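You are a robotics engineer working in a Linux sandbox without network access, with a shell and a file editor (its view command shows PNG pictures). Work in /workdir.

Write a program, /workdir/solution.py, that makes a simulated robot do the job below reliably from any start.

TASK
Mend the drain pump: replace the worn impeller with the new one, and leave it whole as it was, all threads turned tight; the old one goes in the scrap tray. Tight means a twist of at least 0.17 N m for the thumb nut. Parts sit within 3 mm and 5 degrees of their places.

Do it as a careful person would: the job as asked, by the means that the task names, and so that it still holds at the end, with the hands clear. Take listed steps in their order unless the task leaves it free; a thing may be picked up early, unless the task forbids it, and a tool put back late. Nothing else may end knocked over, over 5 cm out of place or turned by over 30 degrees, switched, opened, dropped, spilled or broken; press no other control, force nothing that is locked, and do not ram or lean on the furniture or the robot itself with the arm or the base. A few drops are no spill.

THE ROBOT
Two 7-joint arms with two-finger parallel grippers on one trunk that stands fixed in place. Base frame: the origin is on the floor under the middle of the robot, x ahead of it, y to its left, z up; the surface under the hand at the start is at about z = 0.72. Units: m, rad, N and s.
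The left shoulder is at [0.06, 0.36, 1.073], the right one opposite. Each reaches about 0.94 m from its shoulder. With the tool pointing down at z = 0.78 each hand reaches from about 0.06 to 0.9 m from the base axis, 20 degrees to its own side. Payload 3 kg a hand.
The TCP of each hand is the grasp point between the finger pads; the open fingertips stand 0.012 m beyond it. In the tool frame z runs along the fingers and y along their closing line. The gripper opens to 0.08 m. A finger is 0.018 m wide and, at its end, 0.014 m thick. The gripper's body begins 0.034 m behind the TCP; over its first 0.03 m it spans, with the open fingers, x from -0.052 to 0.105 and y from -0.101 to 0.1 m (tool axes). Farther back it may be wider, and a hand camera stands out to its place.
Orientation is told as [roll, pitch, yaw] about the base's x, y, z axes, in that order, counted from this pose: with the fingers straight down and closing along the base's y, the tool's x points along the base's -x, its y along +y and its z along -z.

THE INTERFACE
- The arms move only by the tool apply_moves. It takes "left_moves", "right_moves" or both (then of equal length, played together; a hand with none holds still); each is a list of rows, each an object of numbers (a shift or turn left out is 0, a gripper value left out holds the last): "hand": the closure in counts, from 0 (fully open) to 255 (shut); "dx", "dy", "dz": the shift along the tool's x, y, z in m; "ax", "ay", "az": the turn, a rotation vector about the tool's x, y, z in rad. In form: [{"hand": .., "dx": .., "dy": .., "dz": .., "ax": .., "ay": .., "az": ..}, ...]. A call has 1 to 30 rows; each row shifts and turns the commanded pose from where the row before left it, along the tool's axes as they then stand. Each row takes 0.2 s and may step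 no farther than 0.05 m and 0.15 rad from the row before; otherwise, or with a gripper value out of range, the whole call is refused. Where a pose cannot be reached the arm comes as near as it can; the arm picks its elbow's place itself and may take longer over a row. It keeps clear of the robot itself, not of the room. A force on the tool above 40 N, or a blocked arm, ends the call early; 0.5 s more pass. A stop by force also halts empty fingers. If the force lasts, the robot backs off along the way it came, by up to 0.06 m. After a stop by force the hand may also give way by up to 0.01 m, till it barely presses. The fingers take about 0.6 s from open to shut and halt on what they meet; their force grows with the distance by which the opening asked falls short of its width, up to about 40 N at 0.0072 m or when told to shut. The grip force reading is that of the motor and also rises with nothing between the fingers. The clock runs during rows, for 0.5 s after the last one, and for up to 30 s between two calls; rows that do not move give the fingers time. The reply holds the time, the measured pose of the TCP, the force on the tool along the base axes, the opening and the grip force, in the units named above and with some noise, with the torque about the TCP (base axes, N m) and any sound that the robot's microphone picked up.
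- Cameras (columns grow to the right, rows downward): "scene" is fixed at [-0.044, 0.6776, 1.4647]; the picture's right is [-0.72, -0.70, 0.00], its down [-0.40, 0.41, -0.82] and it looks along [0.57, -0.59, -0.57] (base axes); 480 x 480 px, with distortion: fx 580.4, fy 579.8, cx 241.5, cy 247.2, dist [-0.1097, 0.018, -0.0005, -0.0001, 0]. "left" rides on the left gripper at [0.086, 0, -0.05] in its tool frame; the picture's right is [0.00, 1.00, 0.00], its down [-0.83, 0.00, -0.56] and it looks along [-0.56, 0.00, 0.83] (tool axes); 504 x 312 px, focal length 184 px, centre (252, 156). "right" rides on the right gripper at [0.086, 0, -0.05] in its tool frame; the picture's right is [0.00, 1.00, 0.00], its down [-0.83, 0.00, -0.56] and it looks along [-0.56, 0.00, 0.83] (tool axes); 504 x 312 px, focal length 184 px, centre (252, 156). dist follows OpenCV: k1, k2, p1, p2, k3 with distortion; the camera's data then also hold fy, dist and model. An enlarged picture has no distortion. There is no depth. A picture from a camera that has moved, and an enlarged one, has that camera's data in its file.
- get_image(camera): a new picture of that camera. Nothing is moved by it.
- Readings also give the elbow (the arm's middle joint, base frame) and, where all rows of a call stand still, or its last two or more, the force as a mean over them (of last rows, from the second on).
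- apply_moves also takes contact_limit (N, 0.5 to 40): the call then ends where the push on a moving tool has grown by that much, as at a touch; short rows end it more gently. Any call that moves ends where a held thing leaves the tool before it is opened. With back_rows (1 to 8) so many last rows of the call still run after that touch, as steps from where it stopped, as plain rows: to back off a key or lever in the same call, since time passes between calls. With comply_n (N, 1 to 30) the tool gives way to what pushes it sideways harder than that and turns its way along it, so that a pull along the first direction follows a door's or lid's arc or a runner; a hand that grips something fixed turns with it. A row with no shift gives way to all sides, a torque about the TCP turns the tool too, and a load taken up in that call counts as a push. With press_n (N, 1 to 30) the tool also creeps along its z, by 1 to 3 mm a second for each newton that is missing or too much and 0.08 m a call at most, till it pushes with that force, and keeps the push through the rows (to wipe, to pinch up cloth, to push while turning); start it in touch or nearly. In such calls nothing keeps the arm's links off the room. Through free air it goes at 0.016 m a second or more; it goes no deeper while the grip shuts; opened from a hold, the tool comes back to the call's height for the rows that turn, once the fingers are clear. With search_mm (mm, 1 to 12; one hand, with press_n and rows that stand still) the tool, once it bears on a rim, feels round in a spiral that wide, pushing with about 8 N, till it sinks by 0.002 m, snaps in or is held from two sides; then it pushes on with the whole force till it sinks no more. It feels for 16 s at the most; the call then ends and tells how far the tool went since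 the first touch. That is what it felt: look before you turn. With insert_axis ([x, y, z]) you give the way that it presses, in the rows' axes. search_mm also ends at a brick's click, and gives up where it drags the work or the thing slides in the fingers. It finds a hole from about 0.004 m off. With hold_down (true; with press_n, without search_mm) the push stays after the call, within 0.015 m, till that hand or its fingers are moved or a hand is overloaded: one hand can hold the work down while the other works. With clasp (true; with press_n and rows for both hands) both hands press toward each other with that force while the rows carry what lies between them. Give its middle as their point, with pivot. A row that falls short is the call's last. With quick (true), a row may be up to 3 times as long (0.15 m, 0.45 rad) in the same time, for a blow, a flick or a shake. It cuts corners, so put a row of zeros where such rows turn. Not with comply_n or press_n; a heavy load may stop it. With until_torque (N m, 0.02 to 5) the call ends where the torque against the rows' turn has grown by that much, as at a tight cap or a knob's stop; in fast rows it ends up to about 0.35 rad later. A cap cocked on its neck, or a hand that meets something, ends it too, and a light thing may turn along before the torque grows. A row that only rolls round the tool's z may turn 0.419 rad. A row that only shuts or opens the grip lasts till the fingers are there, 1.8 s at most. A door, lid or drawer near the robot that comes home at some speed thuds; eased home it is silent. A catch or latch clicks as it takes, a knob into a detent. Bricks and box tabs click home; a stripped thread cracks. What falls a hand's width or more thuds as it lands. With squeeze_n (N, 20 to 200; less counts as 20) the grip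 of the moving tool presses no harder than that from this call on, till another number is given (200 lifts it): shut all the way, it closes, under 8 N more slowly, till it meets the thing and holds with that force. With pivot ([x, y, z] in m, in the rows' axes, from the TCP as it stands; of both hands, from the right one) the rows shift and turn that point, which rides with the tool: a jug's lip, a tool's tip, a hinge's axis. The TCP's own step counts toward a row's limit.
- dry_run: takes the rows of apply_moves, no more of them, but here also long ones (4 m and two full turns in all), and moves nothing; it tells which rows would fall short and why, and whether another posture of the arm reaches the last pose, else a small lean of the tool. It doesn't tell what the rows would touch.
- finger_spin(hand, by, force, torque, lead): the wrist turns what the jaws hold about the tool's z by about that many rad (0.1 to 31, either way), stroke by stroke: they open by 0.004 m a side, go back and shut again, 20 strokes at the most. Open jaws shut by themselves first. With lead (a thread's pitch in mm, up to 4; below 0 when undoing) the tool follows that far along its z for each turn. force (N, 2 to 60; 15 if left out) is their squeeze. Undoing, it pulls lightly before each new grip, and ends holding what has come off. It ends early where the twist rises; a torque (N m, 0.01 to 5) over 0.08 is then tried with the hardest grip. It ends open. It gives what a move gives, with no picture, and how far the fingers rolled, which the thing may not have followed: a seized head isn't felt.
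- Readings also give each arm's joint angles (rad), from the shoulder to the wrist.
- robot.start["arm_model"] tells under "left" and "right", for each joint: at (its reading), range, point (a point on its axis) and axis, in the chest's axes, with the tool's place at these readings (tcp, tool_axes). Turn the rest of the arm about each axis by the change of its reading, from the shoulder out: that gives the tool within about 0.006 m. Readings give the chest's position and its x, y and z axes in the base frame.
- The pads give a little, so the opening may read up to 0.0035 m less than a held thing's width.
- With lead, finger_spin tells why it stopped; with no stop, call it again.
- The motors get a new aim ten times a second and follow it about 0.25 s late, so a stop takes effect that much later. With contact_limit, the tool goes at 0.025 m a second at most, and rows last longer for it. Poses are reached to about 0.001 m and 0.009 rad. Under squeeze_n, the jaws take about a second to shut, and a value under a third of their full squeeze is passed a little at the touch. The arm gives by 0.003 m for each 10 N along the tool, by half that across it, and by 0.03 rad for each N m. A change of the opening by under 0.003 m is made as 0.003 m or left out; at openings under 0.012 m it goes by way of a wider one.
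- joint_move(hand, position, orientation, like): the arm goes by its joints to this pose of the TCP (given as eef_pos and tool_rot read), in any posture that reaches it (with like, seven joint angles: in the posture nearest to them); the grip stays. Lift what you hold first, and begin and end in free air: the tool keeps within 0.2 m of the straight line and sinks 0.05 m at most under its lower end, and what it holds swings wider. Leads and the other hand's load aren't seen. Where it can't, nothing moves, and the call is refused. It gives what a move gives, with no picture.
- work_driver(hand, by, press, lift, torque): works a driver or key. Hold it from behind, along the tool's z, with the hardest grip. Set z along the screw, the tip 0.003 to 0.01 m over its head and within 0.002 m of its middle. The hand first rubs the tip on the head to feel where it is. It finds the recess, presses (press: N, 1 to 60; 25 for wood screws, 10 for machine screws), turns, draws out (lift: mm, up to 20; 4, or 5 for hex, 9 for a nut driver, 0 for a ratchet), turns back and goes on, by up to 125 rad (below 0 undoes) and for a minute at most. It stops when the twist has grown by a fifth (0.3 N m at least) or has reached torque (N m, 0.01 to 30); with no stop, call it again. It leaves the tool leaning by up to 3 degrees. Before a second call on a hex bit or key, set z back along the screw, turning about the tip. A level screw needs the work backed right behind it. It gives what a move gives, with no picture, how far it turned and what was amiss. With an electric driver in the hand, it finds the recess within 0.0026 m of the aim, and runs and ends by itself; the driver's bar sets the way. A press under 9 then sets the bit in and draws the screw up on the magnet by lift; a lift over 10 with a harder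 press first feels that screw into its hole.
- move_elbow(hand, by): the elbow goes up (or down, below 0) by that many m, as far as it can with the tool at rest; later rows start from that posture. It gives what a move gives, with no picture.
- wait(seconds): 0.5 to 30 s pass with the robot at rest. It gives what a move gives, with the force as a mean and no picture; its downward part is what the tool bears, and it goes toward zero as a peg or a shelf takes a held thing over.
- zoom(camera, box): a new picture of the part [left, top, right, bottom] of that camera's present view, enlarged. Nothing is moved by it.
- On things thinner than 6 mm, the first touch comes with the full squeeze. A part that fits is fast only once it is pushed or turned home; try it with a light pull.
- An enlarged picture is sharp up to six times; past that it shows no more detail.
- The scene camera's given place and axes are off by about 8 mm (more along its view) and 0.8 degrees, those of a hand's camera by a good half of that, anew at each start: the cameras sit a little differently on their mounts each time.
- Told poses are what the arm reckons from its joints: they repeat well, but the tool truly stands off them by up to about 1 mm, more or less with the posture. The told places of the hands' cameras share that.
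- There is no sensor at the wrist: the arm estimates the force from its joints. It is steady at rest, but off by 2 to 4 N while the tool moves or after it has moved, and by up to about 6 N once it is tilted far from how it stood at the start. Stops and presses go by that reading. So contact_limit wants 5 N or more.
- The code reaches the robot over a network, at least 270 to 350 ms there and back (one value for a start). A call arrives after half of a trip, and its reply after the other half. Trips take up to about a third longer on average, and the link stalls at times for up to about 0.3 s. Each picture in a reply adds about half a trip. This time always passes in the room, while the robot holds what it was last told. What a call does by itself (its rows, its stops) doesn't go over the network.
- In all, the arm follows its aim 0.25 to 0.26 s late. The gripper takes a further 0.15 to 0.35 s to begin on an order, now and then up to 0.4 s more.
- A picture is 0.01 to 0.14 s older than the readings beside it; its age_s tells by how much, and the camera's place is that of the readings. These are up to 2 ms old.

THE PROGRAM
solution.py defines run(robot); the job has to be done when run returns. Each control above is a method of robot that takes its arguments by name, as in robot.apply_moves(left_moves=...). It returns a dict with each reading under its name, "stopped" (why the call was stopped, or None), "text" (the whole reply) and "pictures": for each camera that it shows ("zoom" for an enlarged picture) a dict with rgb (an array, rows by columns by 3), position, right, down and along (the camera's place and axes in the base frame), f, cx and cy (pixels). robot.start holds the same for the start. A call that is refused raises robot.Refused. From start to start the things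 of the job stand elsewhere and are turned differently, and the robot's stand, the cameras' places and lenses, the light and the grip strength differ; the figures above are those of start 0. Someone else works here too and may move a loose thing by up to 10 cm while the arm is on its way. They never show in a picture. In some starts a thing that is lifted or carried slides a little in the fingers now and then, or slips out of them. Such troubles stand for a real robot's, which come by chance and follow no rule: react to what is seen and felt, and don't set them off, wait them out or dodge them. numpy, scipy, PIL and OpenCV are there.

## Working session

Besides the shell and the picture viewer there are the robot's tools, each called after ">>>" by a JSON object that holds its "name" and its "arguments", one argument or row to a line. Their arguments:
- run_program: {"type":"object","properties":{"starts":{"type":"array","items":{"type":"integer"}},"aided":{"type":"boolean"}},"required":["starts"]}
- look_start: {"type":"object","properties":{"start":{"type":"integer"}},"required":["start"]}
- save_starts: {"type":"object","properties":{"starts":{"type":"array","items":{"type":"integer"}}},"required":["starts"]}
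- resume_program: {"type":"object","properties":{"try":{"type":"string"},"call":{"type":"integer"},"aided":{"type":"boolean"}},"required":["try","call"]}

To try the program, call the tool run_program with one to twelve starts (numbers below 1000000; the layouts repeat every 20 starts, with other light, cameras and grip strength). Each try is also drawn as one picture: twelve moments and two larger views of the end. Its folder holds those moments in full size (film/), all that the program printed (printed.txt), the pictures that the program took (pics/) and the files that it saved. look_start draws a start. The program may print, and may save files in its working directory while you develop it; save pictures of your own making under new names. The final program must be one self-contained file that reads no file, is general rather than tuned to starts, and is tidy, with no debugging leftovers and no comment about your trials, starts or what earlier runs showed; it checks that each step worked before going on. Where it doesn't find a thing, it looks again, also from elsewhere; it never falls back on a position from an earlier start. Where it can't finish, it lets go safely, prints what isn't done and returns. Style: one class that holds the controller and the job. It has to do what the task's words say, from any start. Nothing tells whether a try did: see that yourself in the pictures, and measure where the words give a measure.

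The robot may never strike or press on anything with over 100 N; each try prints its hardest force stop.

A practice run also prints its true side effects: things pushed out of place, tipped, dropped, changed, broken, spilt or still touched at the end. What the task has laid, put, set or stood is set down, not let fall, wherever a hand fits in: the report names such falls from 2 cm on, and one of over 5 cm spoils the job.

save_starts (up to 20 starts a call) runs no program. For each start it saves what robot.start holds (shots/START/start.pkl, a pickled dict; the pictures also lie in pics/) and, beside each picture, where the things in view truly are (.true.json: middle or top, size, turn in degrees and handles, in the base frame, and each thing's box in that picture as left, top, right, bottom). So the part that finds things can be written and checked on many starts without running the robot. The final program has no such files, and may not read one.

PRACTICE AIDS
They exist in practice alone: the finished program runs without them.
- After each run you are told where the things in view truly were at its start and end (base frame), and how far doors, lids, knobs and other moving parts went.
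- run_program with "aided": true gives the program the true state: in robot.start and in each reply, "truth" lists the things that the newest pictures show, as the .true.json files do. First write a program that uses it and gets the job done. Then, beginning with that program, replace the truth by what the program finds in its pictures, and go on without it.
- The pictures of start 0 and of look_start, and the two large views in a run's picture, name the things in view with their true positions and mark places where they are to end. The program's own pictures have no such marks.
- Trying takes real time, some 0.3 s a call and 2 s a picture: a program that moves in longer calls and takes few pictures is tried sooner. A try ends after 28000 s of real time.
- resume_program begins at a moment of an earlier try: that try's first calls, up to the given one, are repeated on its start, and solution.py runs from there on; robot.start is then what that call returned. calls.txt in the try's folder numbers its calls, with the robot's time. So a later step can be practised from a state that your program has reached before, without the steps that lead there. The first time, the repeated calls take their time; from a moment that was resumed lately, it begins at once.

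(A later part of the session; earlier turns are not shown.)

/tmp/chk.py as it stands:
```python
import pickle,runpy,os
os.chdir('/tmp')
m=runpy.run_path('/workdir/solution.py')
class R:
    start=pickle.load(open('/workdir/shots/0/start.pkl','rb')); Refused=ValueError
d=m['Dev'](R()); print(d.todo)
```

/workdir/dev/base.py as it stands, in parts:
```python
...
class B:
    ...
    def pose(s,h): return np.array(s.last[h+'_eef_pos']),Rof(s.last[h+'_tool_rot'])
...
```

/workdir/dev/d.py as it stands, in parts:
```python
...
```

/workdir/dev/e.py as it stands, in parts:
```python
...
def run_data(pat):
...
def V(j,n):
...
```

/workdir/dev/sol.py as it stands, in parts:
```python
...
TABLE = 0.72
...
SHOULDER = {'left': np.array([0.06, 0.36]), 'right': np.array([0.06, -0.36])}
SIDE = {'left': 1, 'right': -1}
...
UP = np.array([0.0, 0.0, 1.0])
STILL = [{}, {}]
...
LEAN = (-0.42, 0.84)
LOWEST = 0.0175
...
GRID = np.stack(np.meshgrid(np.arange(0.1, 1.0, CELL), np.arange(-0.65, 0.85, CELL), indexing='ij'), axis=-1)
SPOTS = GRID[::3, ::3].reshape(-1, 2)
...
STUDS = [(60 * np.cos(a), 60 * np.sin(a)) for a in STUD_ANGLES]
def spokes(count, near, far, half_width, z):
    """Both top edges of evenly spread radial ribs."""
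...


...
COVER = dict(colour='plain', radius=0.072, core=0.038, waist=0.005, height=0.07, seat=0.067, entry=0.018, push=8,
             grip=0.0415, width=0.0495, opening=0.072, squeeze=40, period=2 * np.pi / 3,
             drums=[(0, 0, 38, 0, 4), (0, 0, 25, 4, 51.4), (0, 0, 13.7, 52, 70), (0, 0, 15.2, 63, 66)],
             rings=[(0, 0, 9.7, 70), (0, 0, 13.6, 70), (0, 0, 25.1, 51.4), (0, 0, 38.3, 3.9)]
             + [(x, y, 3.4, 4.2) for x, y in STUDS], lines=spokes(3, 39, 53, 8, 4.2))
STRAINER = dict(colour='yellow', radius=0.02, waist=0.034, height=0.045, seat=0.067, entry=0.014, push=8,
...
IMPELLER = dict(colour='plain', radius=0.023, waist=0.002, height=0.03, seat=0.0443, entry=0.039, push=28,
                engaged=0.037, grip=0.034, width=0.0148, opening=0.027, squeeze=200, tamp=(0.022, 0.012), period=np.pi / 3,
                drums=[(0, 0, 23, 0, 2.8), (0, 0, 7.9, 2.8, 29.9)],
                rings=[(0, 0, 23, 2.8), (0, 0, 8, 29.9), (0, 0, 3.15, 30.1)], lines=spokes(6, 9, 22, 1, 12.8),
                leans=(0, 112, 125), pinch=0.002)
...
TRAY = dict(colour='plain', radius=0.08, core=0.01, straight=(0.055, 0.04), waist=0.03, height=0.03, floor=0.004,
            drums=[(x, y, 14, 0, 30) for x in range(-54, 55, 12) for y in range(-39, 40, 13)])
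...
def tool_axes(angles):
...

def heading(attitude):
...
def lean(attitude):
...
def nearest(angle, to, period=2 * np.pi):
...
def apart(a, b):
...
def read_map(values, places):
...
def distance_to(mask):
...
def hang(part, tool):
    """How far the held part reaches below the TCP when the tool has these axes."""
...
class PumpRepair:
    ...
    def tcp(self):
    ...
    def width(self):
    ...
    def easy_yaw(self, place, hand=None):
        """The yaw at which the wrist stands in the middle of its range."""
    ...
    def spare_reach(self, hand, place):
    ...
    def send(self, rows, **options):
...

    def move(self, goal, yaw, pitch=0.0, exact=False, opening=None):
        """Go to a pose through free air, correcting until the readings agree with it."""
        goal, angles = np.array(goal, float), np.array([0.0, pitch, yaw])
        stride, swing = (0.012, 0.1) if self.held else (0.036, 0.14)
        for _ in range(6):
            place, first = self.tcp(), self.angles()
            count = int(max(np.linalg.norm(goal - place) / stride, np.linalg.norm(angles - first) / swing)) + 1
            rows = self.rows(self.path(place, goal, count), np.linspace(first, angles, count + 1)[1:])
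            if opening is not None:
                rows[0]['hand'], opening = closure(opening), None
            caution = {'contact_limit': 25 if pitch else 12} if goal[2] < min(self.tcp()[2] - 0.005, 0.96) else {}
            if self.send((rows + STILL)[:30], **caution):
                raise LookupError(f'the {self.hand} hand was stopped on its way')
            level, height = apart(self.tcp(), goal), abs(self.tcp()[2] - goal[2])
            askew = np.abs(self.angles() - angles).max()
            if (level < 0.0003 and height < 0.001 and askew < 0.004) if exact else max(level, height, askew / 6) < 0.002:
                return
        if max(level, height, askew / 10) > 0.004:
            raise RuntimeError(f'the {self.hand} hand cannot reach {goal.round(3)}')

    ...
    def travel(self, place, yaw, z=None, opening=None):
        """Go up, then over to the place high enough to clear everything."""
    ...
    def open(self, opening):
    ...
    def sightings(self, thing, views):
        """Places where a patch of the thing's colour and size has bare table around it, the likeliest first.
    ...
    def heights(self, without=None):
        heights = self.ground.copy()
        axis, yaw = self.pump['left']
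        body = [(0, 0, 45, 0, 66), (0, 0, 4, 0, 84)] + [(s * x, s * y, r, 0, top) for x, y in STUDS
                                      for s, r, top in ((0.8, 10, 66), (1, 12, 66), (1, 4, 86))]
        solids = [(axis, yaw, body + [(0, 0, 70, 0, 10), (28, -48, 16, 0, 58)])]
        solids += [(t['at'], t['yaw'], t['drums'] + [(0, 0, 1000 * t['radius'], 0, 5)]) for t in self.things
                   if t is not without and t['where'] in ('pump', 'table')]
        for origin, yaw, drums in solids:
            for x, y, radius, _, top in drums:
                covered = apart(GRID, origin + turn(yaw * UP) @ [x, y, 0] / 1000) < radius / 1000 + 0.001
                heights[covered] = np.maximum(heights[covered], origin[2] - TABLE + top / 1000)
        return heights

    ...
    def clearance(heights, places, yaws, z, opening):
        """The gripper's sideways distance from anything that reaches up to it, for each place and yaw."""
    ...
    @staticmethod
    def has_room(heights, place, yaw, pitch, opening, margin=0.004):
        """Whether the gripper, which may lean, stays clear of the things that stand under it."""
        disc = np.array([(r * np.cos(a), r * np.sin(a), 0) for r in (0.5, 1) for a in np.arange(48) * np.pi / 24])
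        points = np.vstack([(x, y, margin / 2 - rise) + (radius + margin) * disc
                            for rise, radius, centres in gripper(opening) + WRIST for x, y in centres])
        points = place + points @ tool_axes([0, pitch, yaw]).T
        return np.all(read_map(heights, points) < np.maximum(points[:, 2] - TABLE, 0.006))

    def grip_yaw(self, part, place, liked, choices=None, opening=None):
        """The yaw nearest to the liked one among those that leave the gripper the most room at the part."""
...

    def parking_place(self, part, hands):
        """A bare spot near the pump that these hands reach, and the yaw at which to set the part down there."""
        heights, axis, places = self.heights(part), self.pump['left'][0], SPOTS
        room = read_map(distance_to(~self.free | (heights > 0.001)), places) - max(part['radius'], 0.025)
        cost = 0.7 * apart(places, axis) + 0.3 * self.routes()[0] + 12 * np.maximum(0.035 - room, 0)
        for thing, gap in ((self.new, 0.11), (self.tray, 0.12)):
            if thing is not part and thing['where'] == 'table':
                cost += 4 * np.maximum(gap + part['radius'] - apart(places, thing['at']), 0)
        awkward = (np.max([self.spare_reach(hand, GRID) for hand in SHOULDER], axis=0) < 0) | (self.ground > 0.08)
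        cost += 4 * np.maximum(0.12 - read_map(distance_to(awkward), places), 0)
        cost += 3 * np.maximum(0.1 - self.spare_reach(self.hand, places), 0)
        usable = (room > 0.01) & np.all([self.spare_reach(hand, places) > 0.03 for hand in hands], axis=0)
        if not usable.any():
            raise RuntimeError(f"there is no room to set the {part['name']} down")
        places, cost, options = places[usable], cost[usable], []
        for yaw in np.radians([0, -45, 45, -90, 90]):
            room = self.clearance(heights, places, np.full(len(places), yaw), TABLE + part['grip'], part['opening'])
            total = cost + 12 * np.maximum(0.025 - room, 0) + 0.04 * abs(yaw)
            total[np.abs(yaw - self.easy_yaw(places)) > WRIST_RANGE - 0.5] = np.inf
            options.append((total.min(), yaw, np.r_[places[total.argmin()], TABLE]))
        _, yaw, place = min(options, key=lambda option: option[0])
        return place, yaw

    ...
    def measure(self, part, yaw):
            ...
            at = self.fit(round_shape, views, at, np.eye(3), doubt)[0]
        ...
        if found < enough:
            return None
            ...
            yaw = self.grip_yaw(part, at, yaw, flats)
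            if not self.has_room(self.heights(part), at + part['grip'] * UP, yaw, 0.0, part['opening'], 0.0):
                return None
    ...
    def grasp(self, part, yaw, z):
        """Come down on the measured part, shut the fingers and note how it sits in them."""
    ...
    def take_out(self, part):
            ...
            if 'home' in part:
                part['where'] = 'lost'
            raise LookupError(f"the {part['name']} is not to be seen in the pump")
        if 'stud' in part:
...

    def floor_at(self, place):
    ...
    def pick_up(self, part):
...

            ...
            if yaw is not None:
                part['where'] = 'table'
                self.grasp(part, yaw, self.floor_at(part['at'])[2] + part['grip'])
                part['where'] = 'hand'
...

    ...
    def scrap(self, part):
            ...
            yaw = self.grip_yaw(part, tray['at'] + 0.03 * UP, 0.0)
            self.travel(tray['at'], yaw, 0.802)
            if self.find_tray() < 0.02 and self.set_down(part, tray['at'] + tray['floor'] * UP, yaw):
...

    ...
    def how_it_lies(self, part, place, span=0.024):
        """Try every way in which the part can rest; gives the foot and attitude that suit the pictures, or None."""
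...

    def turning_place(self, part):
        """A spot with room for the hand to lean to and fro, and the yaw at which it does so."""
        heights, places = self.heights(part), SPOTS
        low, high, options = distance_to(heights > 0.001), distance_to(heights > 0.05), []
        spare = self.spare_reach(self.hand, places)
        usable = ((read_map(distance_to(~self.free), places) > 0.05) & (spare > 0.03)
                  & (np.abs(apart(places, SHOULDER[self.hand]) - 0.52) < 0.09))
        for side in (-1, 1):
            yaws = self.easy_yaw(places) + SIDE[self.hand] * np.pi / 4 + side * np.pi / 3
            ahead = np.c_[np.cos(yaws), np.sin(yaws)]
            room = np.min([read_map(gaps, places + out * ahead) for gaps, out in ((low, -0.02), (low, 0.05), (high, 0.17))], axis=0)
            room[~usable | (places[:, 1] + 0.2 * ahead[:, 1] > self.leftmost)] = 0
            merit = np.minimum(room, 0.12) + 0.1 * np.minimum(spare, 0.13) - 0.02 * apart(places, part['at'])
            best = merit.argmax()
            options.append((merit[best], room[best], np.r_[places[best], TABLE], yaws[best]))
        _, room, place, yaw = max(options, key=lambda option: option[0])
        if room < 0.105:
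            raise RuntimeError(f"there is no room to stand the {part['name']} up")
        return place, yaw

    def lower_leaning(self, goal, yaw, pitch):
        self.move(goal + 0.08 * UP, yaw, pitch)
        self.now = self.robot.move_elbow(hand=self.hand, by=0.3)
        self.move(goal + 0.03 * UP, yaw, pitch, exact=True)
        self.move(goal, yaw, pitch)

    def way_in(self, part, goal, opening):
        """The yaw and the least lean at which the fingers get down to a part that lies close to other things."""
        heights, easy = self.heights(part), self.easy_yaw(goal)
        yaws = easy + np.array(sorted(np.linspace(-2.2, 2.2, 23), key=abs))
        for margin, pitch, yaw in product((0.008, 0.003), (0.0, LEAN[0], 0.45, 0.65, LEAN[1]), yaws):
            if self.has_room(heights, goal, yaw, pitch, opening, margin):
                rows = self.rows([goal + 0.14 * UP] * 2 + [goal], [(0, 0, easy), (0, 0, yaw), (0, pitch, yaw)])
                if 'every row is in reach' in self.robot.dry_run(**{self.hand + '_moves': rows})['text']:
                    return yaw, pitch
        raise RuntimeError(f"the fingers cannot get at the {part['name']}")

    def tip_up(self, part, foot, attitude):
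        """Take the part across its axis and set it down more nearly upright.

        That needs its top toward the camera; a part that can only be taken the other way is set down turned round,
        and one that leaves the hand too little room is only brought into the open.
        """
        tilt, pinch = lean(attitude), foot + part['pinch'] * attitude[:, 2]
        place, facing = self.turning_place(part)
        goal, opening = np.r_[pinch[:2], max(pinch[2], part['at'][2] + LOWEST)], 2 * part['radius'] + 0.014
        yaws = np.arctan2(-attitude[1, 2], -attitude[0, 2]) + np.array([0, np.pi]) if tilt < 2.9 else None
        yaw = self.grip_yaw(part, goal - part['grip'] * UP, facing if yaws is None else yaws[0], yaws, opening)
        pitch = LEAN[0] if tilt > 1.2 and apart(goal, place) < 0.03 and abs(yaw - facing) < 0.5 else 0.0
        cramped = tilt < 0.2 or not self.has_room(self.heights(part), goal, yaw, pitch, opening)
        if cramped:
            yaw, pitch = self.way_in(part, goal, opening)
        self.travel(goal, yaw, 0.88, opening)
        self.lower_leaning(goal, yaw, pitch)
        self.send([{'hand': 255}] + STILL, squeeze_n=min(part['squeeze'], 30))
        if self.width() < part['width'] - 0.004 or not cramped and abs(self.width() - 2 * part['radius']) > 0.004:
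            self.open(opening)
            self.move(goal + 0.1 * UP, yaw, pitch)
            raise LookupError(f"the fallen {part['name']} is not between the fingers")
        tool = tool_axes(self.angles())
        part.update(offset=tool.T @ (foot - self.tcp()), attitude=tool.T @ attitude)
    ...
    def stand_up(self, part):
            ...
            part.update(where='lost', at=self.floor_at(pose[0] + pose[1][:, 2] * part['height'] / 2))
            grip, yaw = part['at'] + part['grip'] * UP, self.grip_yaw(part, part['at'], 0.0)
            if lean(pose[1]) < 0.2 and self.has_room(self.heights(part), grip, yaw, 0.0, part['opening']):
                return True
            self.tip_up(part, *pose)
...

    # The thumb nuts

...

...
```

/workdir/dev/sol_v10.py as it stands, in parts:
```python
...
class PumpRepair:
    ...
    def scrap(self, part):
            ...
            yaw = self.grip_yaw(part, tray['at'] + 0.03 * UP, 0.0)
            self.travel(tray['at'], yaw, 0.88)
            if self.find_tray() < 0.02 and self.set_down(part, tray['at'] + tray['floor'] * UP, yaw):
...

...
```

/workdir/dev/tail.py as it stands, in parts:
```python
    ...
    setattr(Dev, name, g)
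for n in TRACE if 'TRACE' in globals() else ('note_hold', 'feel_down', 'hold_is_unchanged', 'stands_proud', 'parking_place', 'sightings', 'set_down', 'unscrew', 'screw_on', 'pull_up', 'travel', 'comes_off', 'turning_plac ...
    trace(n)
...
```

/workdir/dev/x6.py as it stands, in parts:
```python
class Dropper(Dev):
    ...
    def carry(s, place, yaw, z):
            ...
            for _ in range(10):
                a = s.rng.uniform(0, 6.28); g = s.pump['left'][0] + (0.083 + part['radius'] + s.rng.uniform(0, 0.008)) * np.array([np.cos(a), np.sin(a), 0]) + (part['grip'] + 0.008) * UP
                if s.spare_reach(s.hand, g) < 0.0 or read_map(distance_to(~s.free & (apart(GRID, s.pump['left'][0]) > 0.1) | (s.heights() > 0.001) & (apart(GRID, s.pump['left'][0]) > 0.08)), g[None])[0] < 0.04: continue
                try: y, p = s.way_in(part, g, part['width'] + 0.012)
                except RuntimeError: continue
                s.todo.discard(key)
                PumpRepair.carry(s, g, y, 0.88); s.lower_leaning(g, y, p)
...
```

```bash
cd /workdir/runs; grep "DROP" 049_start51/log.txt 047_start41/log.txt | cut -c1-200; grep -n "tip_up\|stand_up\|way_in" 049_start4[0127]/log.txt | cut -c1-175
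```

```text
049_start51/log.txt:  DROP near ('strainer', 'park') [444.8, 337.7, 774.5] pitch 0.00 #257
049_start51/log.txt:  DROP ('worn impeller', 'scrap') [353.8, 62.6, 820.2] tilt 0.62 [([0.333, 0.092, 0.739], 0)] #354
049_start51/log.txt:  DROP near ('shaft cap', 'lower_into_seat') [482.0, 312.5, 743.0] pitch 0.45 #446
047_start41/log.txt:  DROP ('nut', 'park') [475.4, 231.2, 840.4] tilt 0.51 [] #96
047_start41/log.txt:  DROP ('cover', 'park') [329.5, -107.7, 797.3] tilt 0.00 [([0.346, -0.108, 0.755], 0)] #378
047_start41/log.txt:  DROP ('worn impeller', 'scrap') [548.5, -137.7, 804.1] tilt 0.66 [([0.528, -0.115, 0.739], 0)] #488
049_start40/log.txt:137:    stand_up left ['strainer'] -> True tcp [435.3, 249.8, 880.0] yaw -3.9 F [-0.3, -0.3, 0.2] w 0.0798 g 0.1  
049_start40/log.txt:207:    stand_up left ['worn impeller'] -> False tcp [316.3, 45.4, 880.1] yaw -38.4 F [-0.4, -0.2, 2.6] w 0.0799 g 0.1  
049_start40/log.txt:217:    stand_up right ['worn impeller'] -> True tcp [255.6, 230.1, 879.6] yaw 173.9 F [0.8, -0.4, 0.8] w 0.0795 g 0.1  
049_start40/log.txt:262:    stand_up left ['new impeller'] -> False tcp [423.7, 4.2, 879.8] yaw -32.0 F [0.0, -0.9, 0.4] w 0.0799 g 0.0  
049_start40/log.txt:272:    way_in raised RuntimeError('the fingers cannot get at the new impeller') #481
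049_start40/log.txt:273:    tip_up raised RuntimeError('the fingers cannot get at the new impeller') #481
049_start40/log.txt:274:    stand_up raised RuntimeError('the fingers cannot get at the new impeller') #481
049_start41/log.txt:34:    way_in left ['thumb nut 1', [0.4894, 0.0979, 0.7465], 0.0359] -> (np.float64(-0.13339048954631538), 0.65) tcp [449.7, 79.8, 832.7] yaw -144.4 F [0.5
049_start41/log.txt:45:    way_in left ['thumb nut 1', [0.4902, 0.1031, 0.7375], 0.0384] -> (np.float64(-0.12367091129677732), 0.65) tcp [488.4, 98.3, 879.8] yaw -19.1 F [1.2,
049_start41/log.txt:48:    tip_up left ['thumb nut 1', [0.4801, 0.102, 0.7252], [[0.6208, -0.1084, 0.7764], [0.0684, 0.9941, 0.0841], [-0.781, 0.0009, 0.6246]]] -> None tcp [2
049_start41/log.txt:58:    tip_up left ['thumb nut 1', [0.2753, -0.0881, 0.7253], [[-0.3428, 0.8326, -0.435], [-0.5115, -0.5539, -0.657], [-0.788, -0.0027, 0.6157]]] -> None t
049_start41/log.txt:68:    tip_up left ['thumb nut 1', [0.2594, -0.1025, 0.7256], [[0.5503, -0.4538, 0.7009], [0.2821, 0.8911, 0.3554], [-0.7858, 0.0021, 0.6184]]] -> None tcp
049_start41/log.txt:75:    stand_up left ['thumb nut 1'] -> True tcp [269.7, -96.3, 879.9] yaw -53.0 F [0.9, -0.4, 2.4] w 0.0801 g 0.0  
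049_start41/log.txt:246:    stand_up right ['worn impeller'] -> False tcp [510.1, -41.4, 880.2] yaw 137.7 F [0.9, -1.4, -0.6] w 0.0799 g 0.1  
049_start41/log.txt:255:    stand_up right ['worn impeller'] -> False tcp [456.2, 222.2, 879.9] yaw 158.0 F [0.4, -2.1, 0.3] w 0.0799 g 0.1  
049_start41/log.txt:262:    way_in right ['worn impeller', [0.4584, -0.0445, 0.7421], 0.06] -> (np.float64(2.4551110958737614), 0.0) tcp [463.5, -41.1, 880.1] yaw 140.8 F [1.1
049_start41/log.txt:265:    tip_up right ['worn impeller', [0.4569, -0.0448, 0.7433], [[-0.5882, -0.1623, 0.7922], [-0.097, 0.9867, 0.1301], [-0.8029, -0.0003, -0.5962]]] -> N
049_start41/log.txt:274:    tip_up right ['worn impeller', [0.5069, -0.3624, 0.7435], [[-0.5852, 0.1936, 0.7874], [0.1159, 0.9811, -0.1551], [-0.8025, 0.0005, -0.5966]]] -> No
049_start41/log.txt:283:    tip_up right ['worn impeller', [0.5051, -0.3426, 0.7446], [[0.2569, -0.9061, -0.3361], [-0.5482, -0.423, 0.7215], [-0.7959, -0.0011, -0.6054]]] -> 
049_start41/log.txt:289:    stand_up right ['worn impeller'] -> True tcp [502.0, -351.8, 880.1] yaw 103.3 F [0.9, -1.2, 0.5] w 0.0801 g 0.0  
049_start41/log.txt:317:    way_in left ['new impeller', [0.499, 0.0489, 0.762], 0.0268] -> (np.float64(-3.201852092606046), 0.0) tcp [418.8, -46.1, 754.3] yaw -96.4 F [-0.1, 
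049_start41/log.txt:327:    tip_up raised RuntimeError('there is no room to stand the new impeller up') #657
049_start41/log.txt:328:    stand_up raised RuntimeError('there is no room to stand the new impeller up') #657
049_start42/log.txt:161:    way_in left ['shaft cap', [0.3982, 0.3224, 0.743], 0.0283] -> (np.float64(-1.4960918325279011), -0.42) tcp [389.8, 230.8, 831.0] yaw -0.0 F [0.5, 0
049_start42/log.txt:171:    way_in left ['shaft cap', [0.3977, 0.3139, 0.7375], 0.0306] -> (np.float64(1.2788692466283), 0.65) tcp [398.4, 322.7, 880.6] yaw 5.9 F [0.7, 0.3, 0
049_start42/log.txt:174:    tip_up left ['shaft cap', [0.3978, 0.3139, 0.721], [[0.9999, 0.0009, -0.0156], [-0.0009, 1.0, -0.0043], [0.0156, 0.0043, 0.9999]]] -> None tcp [351
049_start42/log.txt:180:    stand_up left ['shaft cap'] -> True tcp [351.6, -169.6, 880.0] yaw -48.6 F [-0.1, 0.4, 1.6] w 0.0798 g 0.0  
049_start42/log.txt:219:    stand_up left ['worn impeller'] -> False tcp [387.9, 98.0, 880.3] yaw -26.5 F [0.3, 0.7, 0.6] w 0.0794 g 0.0  
049_start42/log.txt:228:    stand_up left ['worn impeller'] -> True tcp [303.7, 146.0, 880.6] yaw -29.0 F [0.3, 1.3, 1.3] w 0.0794 g 0.1  
049_start42/log.txt:256:    way_in left ['new impeller', [0.5001, 0.2492, 0.7375], 0.06] -> (np.float64(-2.4320466412598924), -0.42) tcp [499.9, 249.7, 880.7] yaw -1.9 F [1.2,
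049_start42/log.txt:259:    tip_up left ['new impeller', [0.5001, 0.2492, 0.7201], [[1.0, -0.0, 0.001], [0.0, 1.0, 0.0004], [-0.001, -0.0004, 1.0]]] -> None tcp [352.2, -170.3
049_start42/log.txt:265:    stand_up left ['new impeller'] -> True tcp [351.6, -170.0, 880.0] yaw -49.0 F [0.8, 0.8, 2.2] w 0.0801 g 0.0  
049_start42/log.txt:282:    stand_up left ['new impeller'] -> False tcp [484.2, -84.5, 880.0] yaw -34.2 F [0.0, -0.1, 1.9] w 0.0801 g 0.1  
049_start42/log.txt:291:    stand_up left ['new impeller'] -> False tcp [400.1, -14.2, 880.0] yaw -35.6 F [0.0, 0.1, 2.9] w 0.0801 g 0.1  
049_start42/log.txt:297:    stand_up left ['new impeller'] -> False tcp [439.9, 77.9, 880.2] yaw -24.5 F [0.7, 1.6, 0.8] w 0.0801 g 0.1  
049_start42/log.txt:303:    stand_up left ['new impeller'] -> False tcp [335.4, 14.2, 880.1] yaw -39.3 F [-0.1, 0.6, 0.4] w 0.0801 g 0.0  
049_start42/log.txt:312:    stand_up left ['new impeller'] -> False tcp [331.1, -9.5, 879.7] yaw -41.2 F [1.3, 0.3, 2.0] w 0.0801 g 0.1  
049_start42/log.txt:321:    tip_up left ['new impeller', [0.3652, -0.1122, 0.7448], [[-0.3205, -0.8399, 0.4379], [-0.4958, 0.5427, 0.678], [-0.8071, 0.0002, -0.5904]]] -> None
049_start42/log.txt:330:    tip_up left ['new impeller', [0.3279, -0.1692, 0.7447], [[0.59, 0.0138, -0.8073], [0.0082, -0.9999, -0.0111], [-0.8074, -0.0001, -0.59]]] -> None t
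049_start42/log.txt:336:    stand_up left ['new impeller'] -> True tcp [305.2, -168.1, 880.0] yaw -53.0 F [0.1, 2.3, 0.3] w 0.0801 g 0.0  
049_start42/log.txt:364:    way_in left ['shaft cap', [0.4019, 0.3255, 0.743], 0.0283] -> (np.float64(-1.4858981465907561), -0.42) tcp [255.6, -1.7, 734.9] yaw -0.1 F [1.0, 0.
049_start42/log.txt:374:    way_in left ['shaft cap', [0.4049, 0.3106, 0.7375], 0.0306] -> (np.float64(1.2724073546759036), 0.84) tcp [401.7, 325.3, 880.0] yaw 6.7 F [0.8, 1.0
049_start42/log.txt:377:    tip_up left ['shaft cap', [0.4048, 0.3106, 0.7204], [[0.9999, -0.0031, 0.016], [0.0032, 1.0, -0.0013], [-0.016, 0.0014, 0.9999]]] -> None tcp [352.
049_start42/log.txt:383:    stand_up left ['shaft cap'] -> True tcp [352.4, -170.2, 880.0] yaw -48.8 F [0.6, 1.4, 0.1] w 0.0801 g 0.0  
049_start47/log.txt:175:    way_in right ['worn impeller', [0.539, 0.032, 0.76], 0.0268] -> (np.float64(1.6712634879963084), 0.0) tcp [589.7, 130.8, 848.1] yaw 14.1 F [0.9, -0
049_start47/log.txt:186:    way_in right ['worn impeller', [0.5386, 0.0327, 0.7375], 0.06] -> (np.float64(1.8725701927473017), -0.42) tcp [538.9, 31.0, 880.2] yaw 141.7 F [0.4
049_start47/log.txt:189:    tip_up right ['worn impeller', [0.5386, 0.0327, 0.7198], [[1.0, -0.0, -0.0019], [0.0, 1.0, -0.0045], [0.0019, 0.0045, 1.0]]] -> None tcp [507.7, -3
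049_start47/log.txt:195:    stand_up right ['worn impeller'] -> True tcp [508.0, -398.6, 880.0] yaw 97.4 F [0.5, -1.0, -0.6] w 0.0799 g 0.1  
049_start47/log.txt:208:    stand_up right ['worn impeller'] -> True tcp [507.7, -298.3, 880.2] yaw 110.2 F [0.2, -0.1, 0.6] w 0.0797 g 0.1  
049_start47/log.txt:244:    stand_up left ['new impeller'] -> False tcp [469.0, 131.0, 879.9] yaw -16.8 F [1.8, 1.6, 1.0] w 0.0799 g 0.0  
049_start47/log.txt:253:    stand_up left ['new impeller'] -> True tcp [424.4, 125.7, 879.4] yaw -20.5 F [1.0, 2.0, 0.6] w 0.0799 g 0.0  
049_start47/log.txt:289:    stand_up left ['shaft cap'] -> False tcp [460.0, 347.1, 879.9] yaw 10.6 F [1.9, 2.3, 1.1] w 0.0799 g 0.1  
049_start47/log.txt:301:    tip_up left ['shaft cap', [0.4328, 0.3444, 0.7277], [[-0.0419, 0.0051, -0.9991], [-0.0004, -1.0, -0.0051], [-0.9991, 0.0002, 0.0419]]] -> None tcp 
049_start47/log.txt:307:    stand_up left ['shaft cap'] -> True tcp [442.0, 553.6, 879.8] yaw 39.0 F [1.6, 1.3, 1.4] w 0.0799 g 0.0  
049_start47/log.txt:347:    way_in left ['strainer', [0.6551, 0.0412, 0.7745], 0.0268] -> (np.float64(-1.477170211552433), 0.0) tcp [640.1, -15.0, 766.9] yaw 0.2 F [2.5, 0.1, 
049_start47/log.txt:356:    stand_up left ['strainer'] -> True tcp [654.5, 41.5, 880.0] yaw -15.7 F [3.6, -0.4, 2.0] w 0.0797 g 0.2  
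```

```bash
cd /workdir/dev; python3 - <<'E'
s=open('sol.py').read()
def rep(a,b,n=1):
    global s
    assert s.count(a)==n,(a,s.count(a)); s=s.replace(a,b)
rep("self.travel(tray['at'], yaw, 0.802)","self.travel(tray['at'], yaw, 0.88)")
rep("""        solids += [(t['at'], t['yaw'], t['drums'] + [(0, 0, 1000 * t['radius'], 0, 5)]) for t in self.things
                   if t is not without and t['where'] in ('pump', 'table')]
""","""        solids += [(t['at'], t['yaw'], t['drums'] + t.get('arms', [])) for t in self.things
                   if t is not without and t['where'] in ('pump', 'table')]
""")
rep("""             + [(x, y, 3.4, 4.2) for x, y in STUDS], lines=spokes(3, 39, 53, 8, 4.2))""",
"""             + [(x, y, 3.4, 4.2) for x, y in STUDS], lines=spokes(3, 39, 53, 8, 4.2),
             arms=[(share * x, share * y, 12, 0, 5) for x, y in STUDS for share in (0.75, 1)])""")
rep('''    def parking_place(self''','''    def room_to_grip(self, part, place, yaw):
        return self.clearance(self.heights(part), place[None], np.array([yaw]), place[2] + part['grip'], part['opening'])[0]

    def parking_place(self''')
rep("if not self.has_room(self.heights(part), at + part['grip'] * UP, yaw, 0.0, part['opening'], 0.0):","if self.room_to_grip(part, at, yaw) < -0.003:")
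rep("""            grip, yaw = part['at'] + part['grip'] * UP, self.grip_yaw(part, part['at'], 0.0)
            if lean(pose[1]) < 0.2 and self.has_room(self.heights(part), grip, yaw, 0.0, part['opening']):
""","""            if lean(pose[1]) < 0.2 and self.room_to_grip(part, part['at'], self.grip_yaw(part, part['at'], 0.0)) > 0.002:
""")
open('sol.py','w').write(s)
E
cat > t11.py <<'E'
from e import *
import re
J=run_data('041_start*')|run_data('039_start*')|run_data('049_start42')
for name,j in sorted(J.items(),key=lambda k:int(k[0][9:])%20):
    j.things=[]; new=[f for v in j.V.values() for f in v.get('fits',[]) if f['name']=='new impeller' and f['who']=='measure' and f['q']>0.5]
    if not new: continue
    f=new[0]; p=dict(IMPELLER,name='n'); j.hand='left'; t=dict(TRAY,at=j.T[-1]['at'],yaw=0,where='table'); j.things=[]
    j.sightings(dict(t,at=None) if 0 else t,[V(j,n) for n,v in j.V.items() if v['f']<200][:8]); j.things=[t]
    flats=heading(f['A'])+np.pi/12+np.arange(12)*np.pi/6
    j.hand=max(SHOULDER,key=lambda h:min(j.spare_reach(h,f['o']),0.02)+0.01*(h=='left'))
    y=j.grip_yaw(p,f['o'],0.0,flats)
    print(name,int(name[9:])%20,'r %.3f'%apart(f['o'],j.pump['left'][0]),'room %.4f'%j.room_to_grip(p,f['o'],y),j.has_room(j.heights(p),f['o']+p['grip']*UP,y,0,p['opening'],0.0))
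E
python3 t11.py; sed -n 236,256p ../runs/049_start42/log.txt | cut -c1-170
```

```text
039_start20 0 r 0.192 room 0.0487 True
039_start21 1 r 0.129 room 0.0154 True
041_start22 2 r 0.113 room -0.0026 False
039_start22 2 r 0.113 room -0.0004 False
049_start42 2 r 0.112 room -0.0025 False
039_start23 3 r 0.304 room 0.0317 True
039_start24 4 r 0.123 room 0.0107 True
039_start25 5 r 0.101 room 0.0109 True
041_start6 6 r 0.097 room 0.0149 True
039_start26 6 r 0.097 room 0.0155 True
041_start7 7 r 0.131 room 0.0513 True
039_start27 7 r 0.131 room 0.0505 True
041_start28 8 r 0.197 room 0.0360 True
039_start28 8 r 0.197 room 0.0359 True
039_start29 9 r 0.147 room 0.0299 True
039_start30 10 r 0.110 room 0.0057 True
039_start31 11 r 0.163 room 0.0470 True
041_start32 12 r 0.134 room 0.0231 True
041_start33 13 r 0.184 room 0.0658 True
041_start34 14 r 0.119 room 0.0101 True
041_start35 15 r 0.151 room 0.0240 True
041_start36 16 r 0.118 room 0.0031 True
041_start37 17 r 0.129 room 0.0220 True
041_start38 18 r 0.183 room 0.0627 True
041_start39 19 r 0.113 room 0.0080 True
    note_hold left ['worn impeller', 0.0003] -> None tcp [306.6, 144.4, 752.1] yaw 46.6 F [0.9, 1.1, 1.9] w 0.0147 g 43.9  off [0.29, 0.04, 31.98]
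    travel left [[0.392, 0.03, 0.72], -0.0, 0.802] -> None tcp [391.6, 29.9, 802.0] yaw -0.4 F [-0.5, -0.3, 1.6] w 0.0147 g 43.6 q [0.4, 0.35, 0.33, 2.48, -0.33, 0.35, 1.
    sightings left ['scrap tray', '..'] -> [array([0.388, 0.034, 0.72 ])] tcp [391.6, 29.9, 802.0] yaw -0.4 F [-0.5, -0.3, 1.6] w 0.0147 g 43.6  
    find_tray left [] -> 0.0057 tcp [391.6, 29.9, 802.0] yaw -0.4 F [-0.5, -0.3, 1.6] w 0.0147 g 43.6  
    feel_down left [0.77, 8, 0.005] -> False tcp [391.3, 29.6, 770.0] yaw -0.4 F [0.6, 1.2, 1.8] w 0.0147 g 44.2  
      ! #457 apply_moves stopped in row 17 (left hand): the force on the tool changed by as much as was asked; the commanded pose now lies on the row's lin [0.3912, 0.029
    feel_down left [0.748, 6] -> True tcp [391.2, 29.6, 756.5] yaw -0.4 F [0.2, 0.4, 2.0] w 0.0147 g 44.3  
    set_down left ['worn impeller', [0.388, 0.034, 0.724], -0.0] -> True tcp [390.8, 29.6, 899.7] yaw -0.4 F [-0.3, 0.9, -0.2] w 0.0266 g 0.1  
    sightings left ['scrap tray', '..'] -> [array([0.392, 0.034, 0.72 ]), array([0.444, 0.254, 0.72 ])] tcp [390.8, 29.6, 899.7] yaw -0.4 F [-0.3, 0.9, -0.2] w 0.0266 g 0
    find_tray left [] -> 0.004 tcp [390.8, 29.6, 899.7] yaw -0.4 F [-0.3, 0.9, -0.2] w 0.0266 g 0.1  
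== fit the new impeller t 1273.2 #461
    travel left [[0.5, 0.25, 0.72], -0.3491, 0.9, 0.027] -> None tcp [499.6, 250.8, 898.9] yaw -19.8 F [-0.5, 1.0, 1.5] w 0.0266 g 0.1 q [0.03, 0.03, 0.21, 2.55, -0.0, 0.
      fit measure pic 66 #463 [499.7, 249.1, 720.0] d [-0.26, 0.11, -0.01] yaw -0.0 lean 0.0 q 0.91 [([0.501, 0.249, 0.735], 116.0, 0)]
      fit measure pic 66 #463 [499.8, 249.1, 720.0] d [0.03, -0.02, -0.01] yaw -4.6 lean 0.0 q 0.92 [([0.501, 0.249, 0.735], 116.0, 0)]
    travel left [[0.5, 0.25, 0.72], -2.0304, 0.88, 0.08] -> None tcp [500.3, 250.0, 880.1] yaw -116.3 F [1.1, 0.7, 2.3] w 0.0801 g 0.1 q [0.0, 0.08, 0.24, 2.56, -0.02, 0.
    travel left [[0.5, 0.25, 0.72], -0.0304, 0.88, 0.08] -> None tcp [499.9, 249.7, 880.7] yaw -1.9 F [1.2, -0.3, 1.1] w 0.0801 g 0.0 q [0.05, 0.08, 0.19, 2.55, -0.04, 0.
      fit how_it_lies pic 68 #470 [500.1, 249.2, 720.1] d [0.13, -0.82, 0.06] yaw 0.0 lean 0.1 q 0.92 [([0.501, 0.249, 0.735], 116.0, 0)]
      fit how_it_lies pic 68 #470 [513.7, 254.7, 742.7] d [0.26, 0.25, 0.28] yaw -14.2 lean 112.3 q 0.31 [([0.501, 0.249, 0.735], 116.0, 0)]
      fit how_it_lies pic 68 #470 [516.9, 278.3, 744.1] d [0.11, -0.18, 0.5] yaw 35.4 lean 125.1 q 0.21 
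    turning_place left ['new impeller'] -> (array([ 0.352, -0.17 ,  0.72 ]), np.float64(-0.02003155668805201)) tcp [499.9, 249.7, 880.7] yaw -1.9 F [1.2, -0.3, 1.1] w 0.0
    way_in left ['new impeller', [0.5001, 0.2492, 0.7375], 0.06] -> (np.float64(-2.4320466412598924), -0.42) tcp [499.9, 249.7, 880.7] yaw -1.9 F [1.2, -0.3, 1.1] w 0.080
```

```bash
cd /workdir/dev; python3 - <<'E'
s=open('sol.py').read()
def rep(a,b,n=1):
    global s
    assert s.count(a)==n,(a,s.count(a)); s=s.replace(a,b)
rep("self.room_to_grip(part, at, yaw) < -0.003","self.room_to_grip(part, at, yaw) < -0.006")
rep("""                part['where'] = 'table'
                self.grasp(""","""                part['where'] = 'lost'
                self.grasp(""")
rep("def move(self, goal, yaw, pitch=0.0, exact=False, opening=None):","def move(self, goal, yaw, pitch=0.0, exact=False, opening=None, slow=False):")
rep("stride, swing = (0.012, 0.1) if self.held else (0.036, 0.14)","stride, swing = (0.003, 0.05) if slow else (0.012, 0.1) if self.held else (0.036, 0.14)")
rep("""        _, room, place, yaw = max(options, key=lambda option: option[0])
        if room < 0.105:
""","""        _, room, place, yaw = max(options, key=lambda option: option[0])
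        if room < 0.06 or not all(self.has_room(heights, place + LOWEST * UP, *angles, 0.06, 0.012)
                                  for angles in ((yaw, LEAN[0]), (yaw, LEAN[1]), (yaw + np.pi, 0.0))):
""")
a=s.index("    def lower_leaning"); b=s.index("    # The thumb nuts")
s=s[:a]+'''    def lower_leaning(self, goal, yaw, pitch):
        self.move(goal + 0.1 * UP, yaw, pitch)
        self.now = self.robot.move_elbow(hand=self.hand, by=0.3)
        self.move(goal + 0.08 * UP, yaw, pitch, exact=True)
        self.move(goal, yaw, pitch, slow=True)

    def take_leaning(self, part, foot, attitude, goal, yaw, pitch, opening):
        self.travel(goal, yaw, 0.88, opening)
        self.lower_leaning(goal, yaw, pitch)
        self.send([{'hand': 255}] + STILL, squeeze_n=min(part['squeeze'], 30))
        if self.width() > part['width'] - 0.004:
            tool = tool_axes(self.angles())
            part.update(offset=tool.T @ (foot - self.tcp()), attitude=tool.T @ attitude)
            self.held = part
        else:
            self.open(opening)
        self.move(goal + 0.08 * UP, yaw, pitch)
        if not self.held:
            raise LookupError(f"the fallen {part['name']} is not between the fingers")

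    def leave_leaning(self, part, place, yaw, pitch):
        self.travel(place, yaw)
        tool = tool_axes([0, pitch, yaw])
        self.lower_leaning(place + max(hang(part, tool) + 0.001, LOWEST) * UP, yaw, pitch)
        part['at'] = self.floor_at(self.tcp() + tool @ (part['offset'] + part['attitude'][:, 2] * part['height'] / 2))
        self.open(self.width() + 0.014)
        self.move(place + 0.11 * UP, yaw, pitch, opening=0.08)

    def draw_out(self, part, foot, attitude, goal, opening):
        """Bring a part that lies close to other things into the open, leaning the hand no more than is needed."""
        heights, easy = self.heights(part), self.easy_yaw(goal)
        place, facing = self.turning_place(part)
        yaws = easy + np.array(sorted(np.linspace(-2.4, 2.4, 49), key=abs))
        for margin, pitch, yaw in product((0.007, 0.002), (0.0, LEAN[0], 0.25, 0.45, 0.65, LEAN[1]), yaws):
            if self.has_room(heights, goal, yaw, pitch, opening, margin):
                rows = self.rows([goal + 0.14 * UP] * 2 + [goal], [(0, 0, easy), (0, 0, yaw), (0, pitch, yaw)])
                if 'every row is in reach' in self.robot.dry_run(**{self.hand + '_moves': rows})['text']:
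                    self.take_leaning(part, foot, attitude, goal, yaw, pitch, opening)
                    return self.leave_leaning(part, place, facing, pitch)
        raise RuntimeError(f"the fingers cannot get at the {part['name']}")

    def tip_up(self, part, foot, attitude):
        """Take the part across its axis and set it down more nearly upright.

        That needs its top toward the camera; a part that can only be taken the other way is set down turned round.
        """
        tilt, pinch = lean(attitude), foot + part['pinch'] * attitude[:, 2]
        place, facing = self.turning_place(part)
        goal, opening = np.r_[pinch[:2], max(pinch[2], part['at'][2] + LOWEST)], 2 * part['radius'] + 0.01
        yaws = np.arctan2(-attitude[1, 2], -attitude[0, 2]) + np.array([0, np.pi]) if tilt < 2.9 else None
        yaw = self.grip_yaw(part, goal - part['grip'] * UP, facing if yaws is None else yaws[0], yaws, opening)
        pitch = LEAN[0] if tilt > 1.2 and apart(goal, place) < 0.03 and abs(yaw - facing) < 0.5 else 0.0
        if not self.has_room(self.heights(part), goal, yaw, pitch, opening, 0.004):
            return self.draw_out(part, foot, attitude, goal, opening)
        self.take_leaning(part, foot, attitude, goal, yaw, pitch, opening)
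        pitch = min(np.linspace(0, LEAN[1], 22), key=lambda pitch: lean(tool_axes([0, pitch, 0]) @ part['attitude']))
        if not pitch:
            easy = self.easy_yaw(place)
            facing = np.clip(nearest(facing + np.pi, easy), easy - 2.4, easy + 2.4)
        self.leave_leaning(part, place, facing, pitch)

    def stand_up(self, part):
        """See that the part stands on its foot with room around it; tells whether it was found at all."""
        for attempt in range(8):
            pose = self.how_it_lies(part, part['at'])
            if pose is None and not attempt:
                return False
            if pose is None:
                break
            at = self.floor_at(pose[0] + pose[1][:, 2] * part['height'] / 2)
            part.update(where='lost', at=at)
            if lean(pose[1]) > 0.2:
                self.tip_up(part, *pose)
            elif self.room_to_grip(part, at, self.grip_yaw(part, at, 0.0)) < 0.002:
                self.draw_out(part, *pose, at + max(part['grip'], LOWEST) * UP, part['width'] + 0.01)
            else:
                return True
        raise LookupError(f"the {part['name']} is not back on its foot")

'''+s[b:]
rep("opening, margin=0.004):","opening, margin):")
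open('sol.py','w').write(s)
s=open('tail.py').read()
rep("'way_in'","'draw_out', 'take_leaning'")
open('tail.py','w').write(s)
s=open('x6.py').read()
rep("""                try: y, p = s.way_in(part, g, part['width'] + 0.012)
                except RuntimeError: continue
""","""                H, e = s.heights(), s.easy_yaw(g)
                ok = [(y, p) for p in (-0.42, 0.45) for y in e + np.linspace(-1.5, 1.5, 15) if s.has_room(H, g, y, p, part['width'] + 0.012, 0.008)]
                if not ok or apart(g, SHOULDER[s.hand]) > 0.62: continue
                y, p = ok[0]
""")
rep("(s.heights() > 0.001) & (apart(GRID, s.pump['left'][0]) > 0.08)), g[None])[0] < 0.04","(s.heights() > 0.001) & (apart(GRID, s.pump['left'][0]) > 0.08)), g[None])[0] < 0.05")
rep("g = s.pump['left'][0] + (0.083 + part['radius']","g = s.pump['left'][0] + (0.087 + part['radius']")
open('x6.py','w').write(s)
E
cat > t10.py <<'E'
from e import *
J=run_data('049_start*')
for s,nm,up in ((40,'new impeller',1),(43,'shaft cap',1),(46,'thumb nut 1',0),(48,'thumb nut 1',0),(41,'new impeller',1),(51,'shaft cap',1),(55,'thumb nut 1',0)):
    j=J['049_start%d'%s]; j.things=j.T; j.hand='left'; p=[t for t in j.T if t['name']==nm][0]; j.T[3]['arms']=COVER['arms']; j.tray=j.T[-1]
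    H=j.heights(p); y=j.grip_yaw(p,p['at'],0.0); e=j.easy_yaw(p['at'])
    g=p['at']+(max(p['grip'],LOWEST) if up else LOWEST)*UP; op=p['width']+0.01 if up else 2*p['radius']+0.01
    ok=[(m,pt,round(np.degrees(yy-e))) for m,pt,yy in product((0.007, 0.002), (0.0, LEAN[0], 0.25, 0.45, 0.65, LEAN[1]), e+np.linspace(-2.4,2.4,49)) if j.has_room(H,g,yy,pt,op,m)]
    try: tp=j.turning_place(p)
    except RuntimeError as x: tp=x
    print(s,'room %.4f'%j.room_to_grip(p,p['at'],y),len(ok),ok[:3],tp)
E
python3 t10.py
```

```text
40 room 0.0140 83 [(0.007, 0.0, -120), (0.007, 0.0, 57), (0.007, -0.42, -109)] there is no room to stand the new impeller up
43 room 0.0033 1 [(0.002, 0.0, -17)] (array([0.64 , 0.418, 0.72 ]), np.float64(-0.9475288987054341))
46 room -0.0018 8 [(0.002, 0.0, 103), (0.002, 0.25, -86), (0.002, 0.25, 80)] (array([ 0.292, -0.146,  0.72 ]), np.float64(-2.1880955074421884))
48 room 0.0042 8 [(0.007, 0.45, -126), (0.002, 0.0, 40), (0.002, 0.0, 46)] (array([ 0.232, -0.218,  0.72 ]), np.float64(-2.3287607139020494))
41 room 0.0056 118 [(0.007, 0.25, 0), (0.007, 0.25, 6), (0.007, 0.25, 23)] there is no room to stand the new impeller up
51 room -0.0160 2 [(0.002, 0.65, 115), (0.002, 0.65, 126)] (array([ 0.328, -0.146,  0.72 ]), np.float64(-0.03651795671802471))
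55 room -0.0108 13 [(0.007, 0.84, 115), (0.007, 0.84, 120), (0.007, 0.84, 126)] (array([0.592, 0.19 , 0.72 ]), np.float64(0.737903883575356))
```

```bash
cd /workdir/dev; python3 - <<'E'
s=open('sol.py').read()
a=s.index("    def turning_place"); b=s.index("    def lower_leaning")
s=s[:a]+'''    def turning_place(self, part):
        """A spot with room for the hand to lean to and fro, and the yaw at which it does so."""
        heights, spare = self.heights(part), self.spare_reach(self.hand, SPOTS)
        room = read_map(distance_to(~self.free | (heights > 0.001)), SPOTS)
        merit = np.minimum(room, 0.12) + 0.1 * np.minimum(spare, 0.13) - 0.02 * apart(SPOTS, part['at'])
        usable = (room > 0.05) & (spare > 0.03) & (np.abs(apart(SPOTS, SHOULDER[self.hand]) - 0.52) < 0.09)
        for spot, side in product(SPOTS[usable][np.argsort(-merit[usable])], (1, -1)):
            place, yaw = np.r_[spot, TABLE], self.easy_yaw(spot) + SIDE[self.hand] * (np.pi / 4 - side * np.pi / 3)
            if spot[1] + 0.2 * np.sin(yaw) < self.leftmost and all(
                    self.has_room(heights, place + LOWEST * UP, *angles, 0.06, 0.02)
                    for angles in ((yaw, LEAN[0]), (yaw, LEAN[1]), (yaw + np.pi, 0.0))):
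                return place, yaw
        raise RuntimeError(f"there is no room to stand the {part['name']} up")

'''+s[b:]
open('sol.py','w').write(s)
E
python3 t10.py; cat > t12.py <<'E'
from e import *
import time
J=run_data('049_start4[0134]')|run_data('049_start51')|run_data('047_start4[013]')|run_data('047_start55')
for n,j in J.items():
    j.things=j.T; j.T[3]['arms']=COVER['arms']; j.tray=j.T[-1]; p=j.T[-2]; o=[]
    for j.hand in SHOULDER:
        t0=time.time()
        try: pl,y=j.turning_place(p); o.append((pl[:2].round(2),round(np.degrees(y-j.easy_yaw(pl))),round(time.time()-t0,1)))
        except RuntimeError as x: o.append(None)
    print(n,o)
E
python3 t12.py
```

```text
40 room 0.0140 83 [(0.007, 0.0, -120), (0.007, 0.0, 57), (0.007, -0.42, -109)] there is no room to stand the new impeller up
43 room 0.0033 1 [(0.002, 0.0, -17)] (array([0.652, 0.37 , 0.72 ]), np.float64(-1.0303072656513916))
46 room -0.0018 8 [(0.002, 0.0, 103), (0.002, 0.25, -86), (0.002, 0.25, 80)] (array([0.532, 0.358, 0.72 ]), np.float64(-1.0514348139728424))
48 room 0.0042 8 [(0.007, 0.45, -126), (0.002, 0.0, 40), (0.002, 0.0, 46)] (array([ 0.244, -0.122,  0.72 ]), np.float64(-2.253324909516147))
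41 room 0.0056 118 [(0.007, 0.25, 0), (0.007, 0.25, 6), (0.007, 0.25, 23)] there is no room to stand the new impeller up
51 room -0.0160 2 [(0.002, 0.65, 115), (0.002, 0.65, 126)] (array([ 0.376, -0.146,  0.72 ]), np.float64(-2.05974992865998))
55 room -0.0108 13 [(0.007, 0.84, 115), (0.007, 0.84, 120), (0.007, 0.84, 126)] (array([0.592, 0.178, 0.72 ]), np.float64(-1.376821958617339))
049_start40 [None, (array([ 0.54, -0.28]), -105, 0.3)]
049_start41 [None, (array([ 0.59, -0.34]), 15, 0.3)]
049_start43 [(array([0.65, 0.37]), -15, 0.3), (array([ 0.51, -0.29]), 15, 0.3)]
049_start44 [None, (array([ 0.56, -0.24]), 15, 0.3)]
049_start51 [(array([ 0.38, -0.15]), -15, 0.3), (array([ 0.47, -0.18]), 15, 0.3)]
047_start40 [None, (array([ 0.54, -0.28]), -105, 0.1)]
047_start41 [None, (array([ 0.51, -0.34]), -105, 0.1)]
047_start43 [(array([0.66, 0.39]), -15, 0.1), (array([ 0.51, -0.29]), 15, 0.1)]
047_start55 [(array([0.63, 0.3 ]), -15, 0.1), (array([ 0.59, -0.28]), 15, 0.1)]
```

```bash
cd /workdir/dev; python3 - <<'E'
s=open('sol.py').read()
def rep(a,b,n=1):
    global s
    assert s.count(a)==n,(a,s.count(a)); s=s.replace(a,b)
rep("for spot, side in product(SPOTS[usable][np.argsort(-merit[usable])], (1, -1)):","for margin, spot, side in product((0.02, 0.008), SPOTS[usable][np.argsort(-merit[usable])], (1, -1)):")
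rep("*angles, 0.06, 0.02)","*angles, 0.06, margin)")
rep("usable = (room > 0.05) & (spare > 0.03)","usable = (room > 0.04) & (spare > 0.02)")
open('sol.py','w').write(s)
E
python3 t12.py; cat sol.py tail.py x6.py > ../solution.py; python3 /tmp/chk.py
```

```text
049_start40 [(array([ 0.23, -0.22]), -15, 0.5), (array([ 0.54, -0.28]), -105, 0.3)]
049_start41 [(array([ 0.4 , -0.13]), 105, 0.4), (array([ 0.59, -0.34]), 15, 0.3)]
049_start43 [(array([0.65, 0.37]), -15, 0.3), (array([ 0.51, -0.29]), 15, 0.3)]
049_start44 [(array([0.52, 0.24]), -15, 0.4), (array([ 0.56, -0.24]), 15, 0.3)]
049_start51 [(array([ 0.38, -0.15]), -15, 0.3), (array([ 0.47, -0.18]), 15, 0.3)]
047_start40 [(array([ 0.22, -0.22]), 105, 0.2), (array([ 0.54, -0.28]), -105, 0.1)]
047_start41 [(array([ 0.4 , -0.12]), 105, 0.2), (array([ 0.51, -0.34]), -105, 0.1)]
047_start43 [(array([0.66, 0.39]), -15, 0.1), (array([ 0.51, -0.29]), 15, 0.1)]
047_start55 [(array([0.63, 0.3 ]), -15, 0.1), (array([ 0.59, -0.28]), 15, 0.1)]
{('worn impeller', 'scrap'), ('shaft cap', 'park'), ('new impeller', 'lower_into_seat'), ('strainer', 'lower_into_seat')}
```

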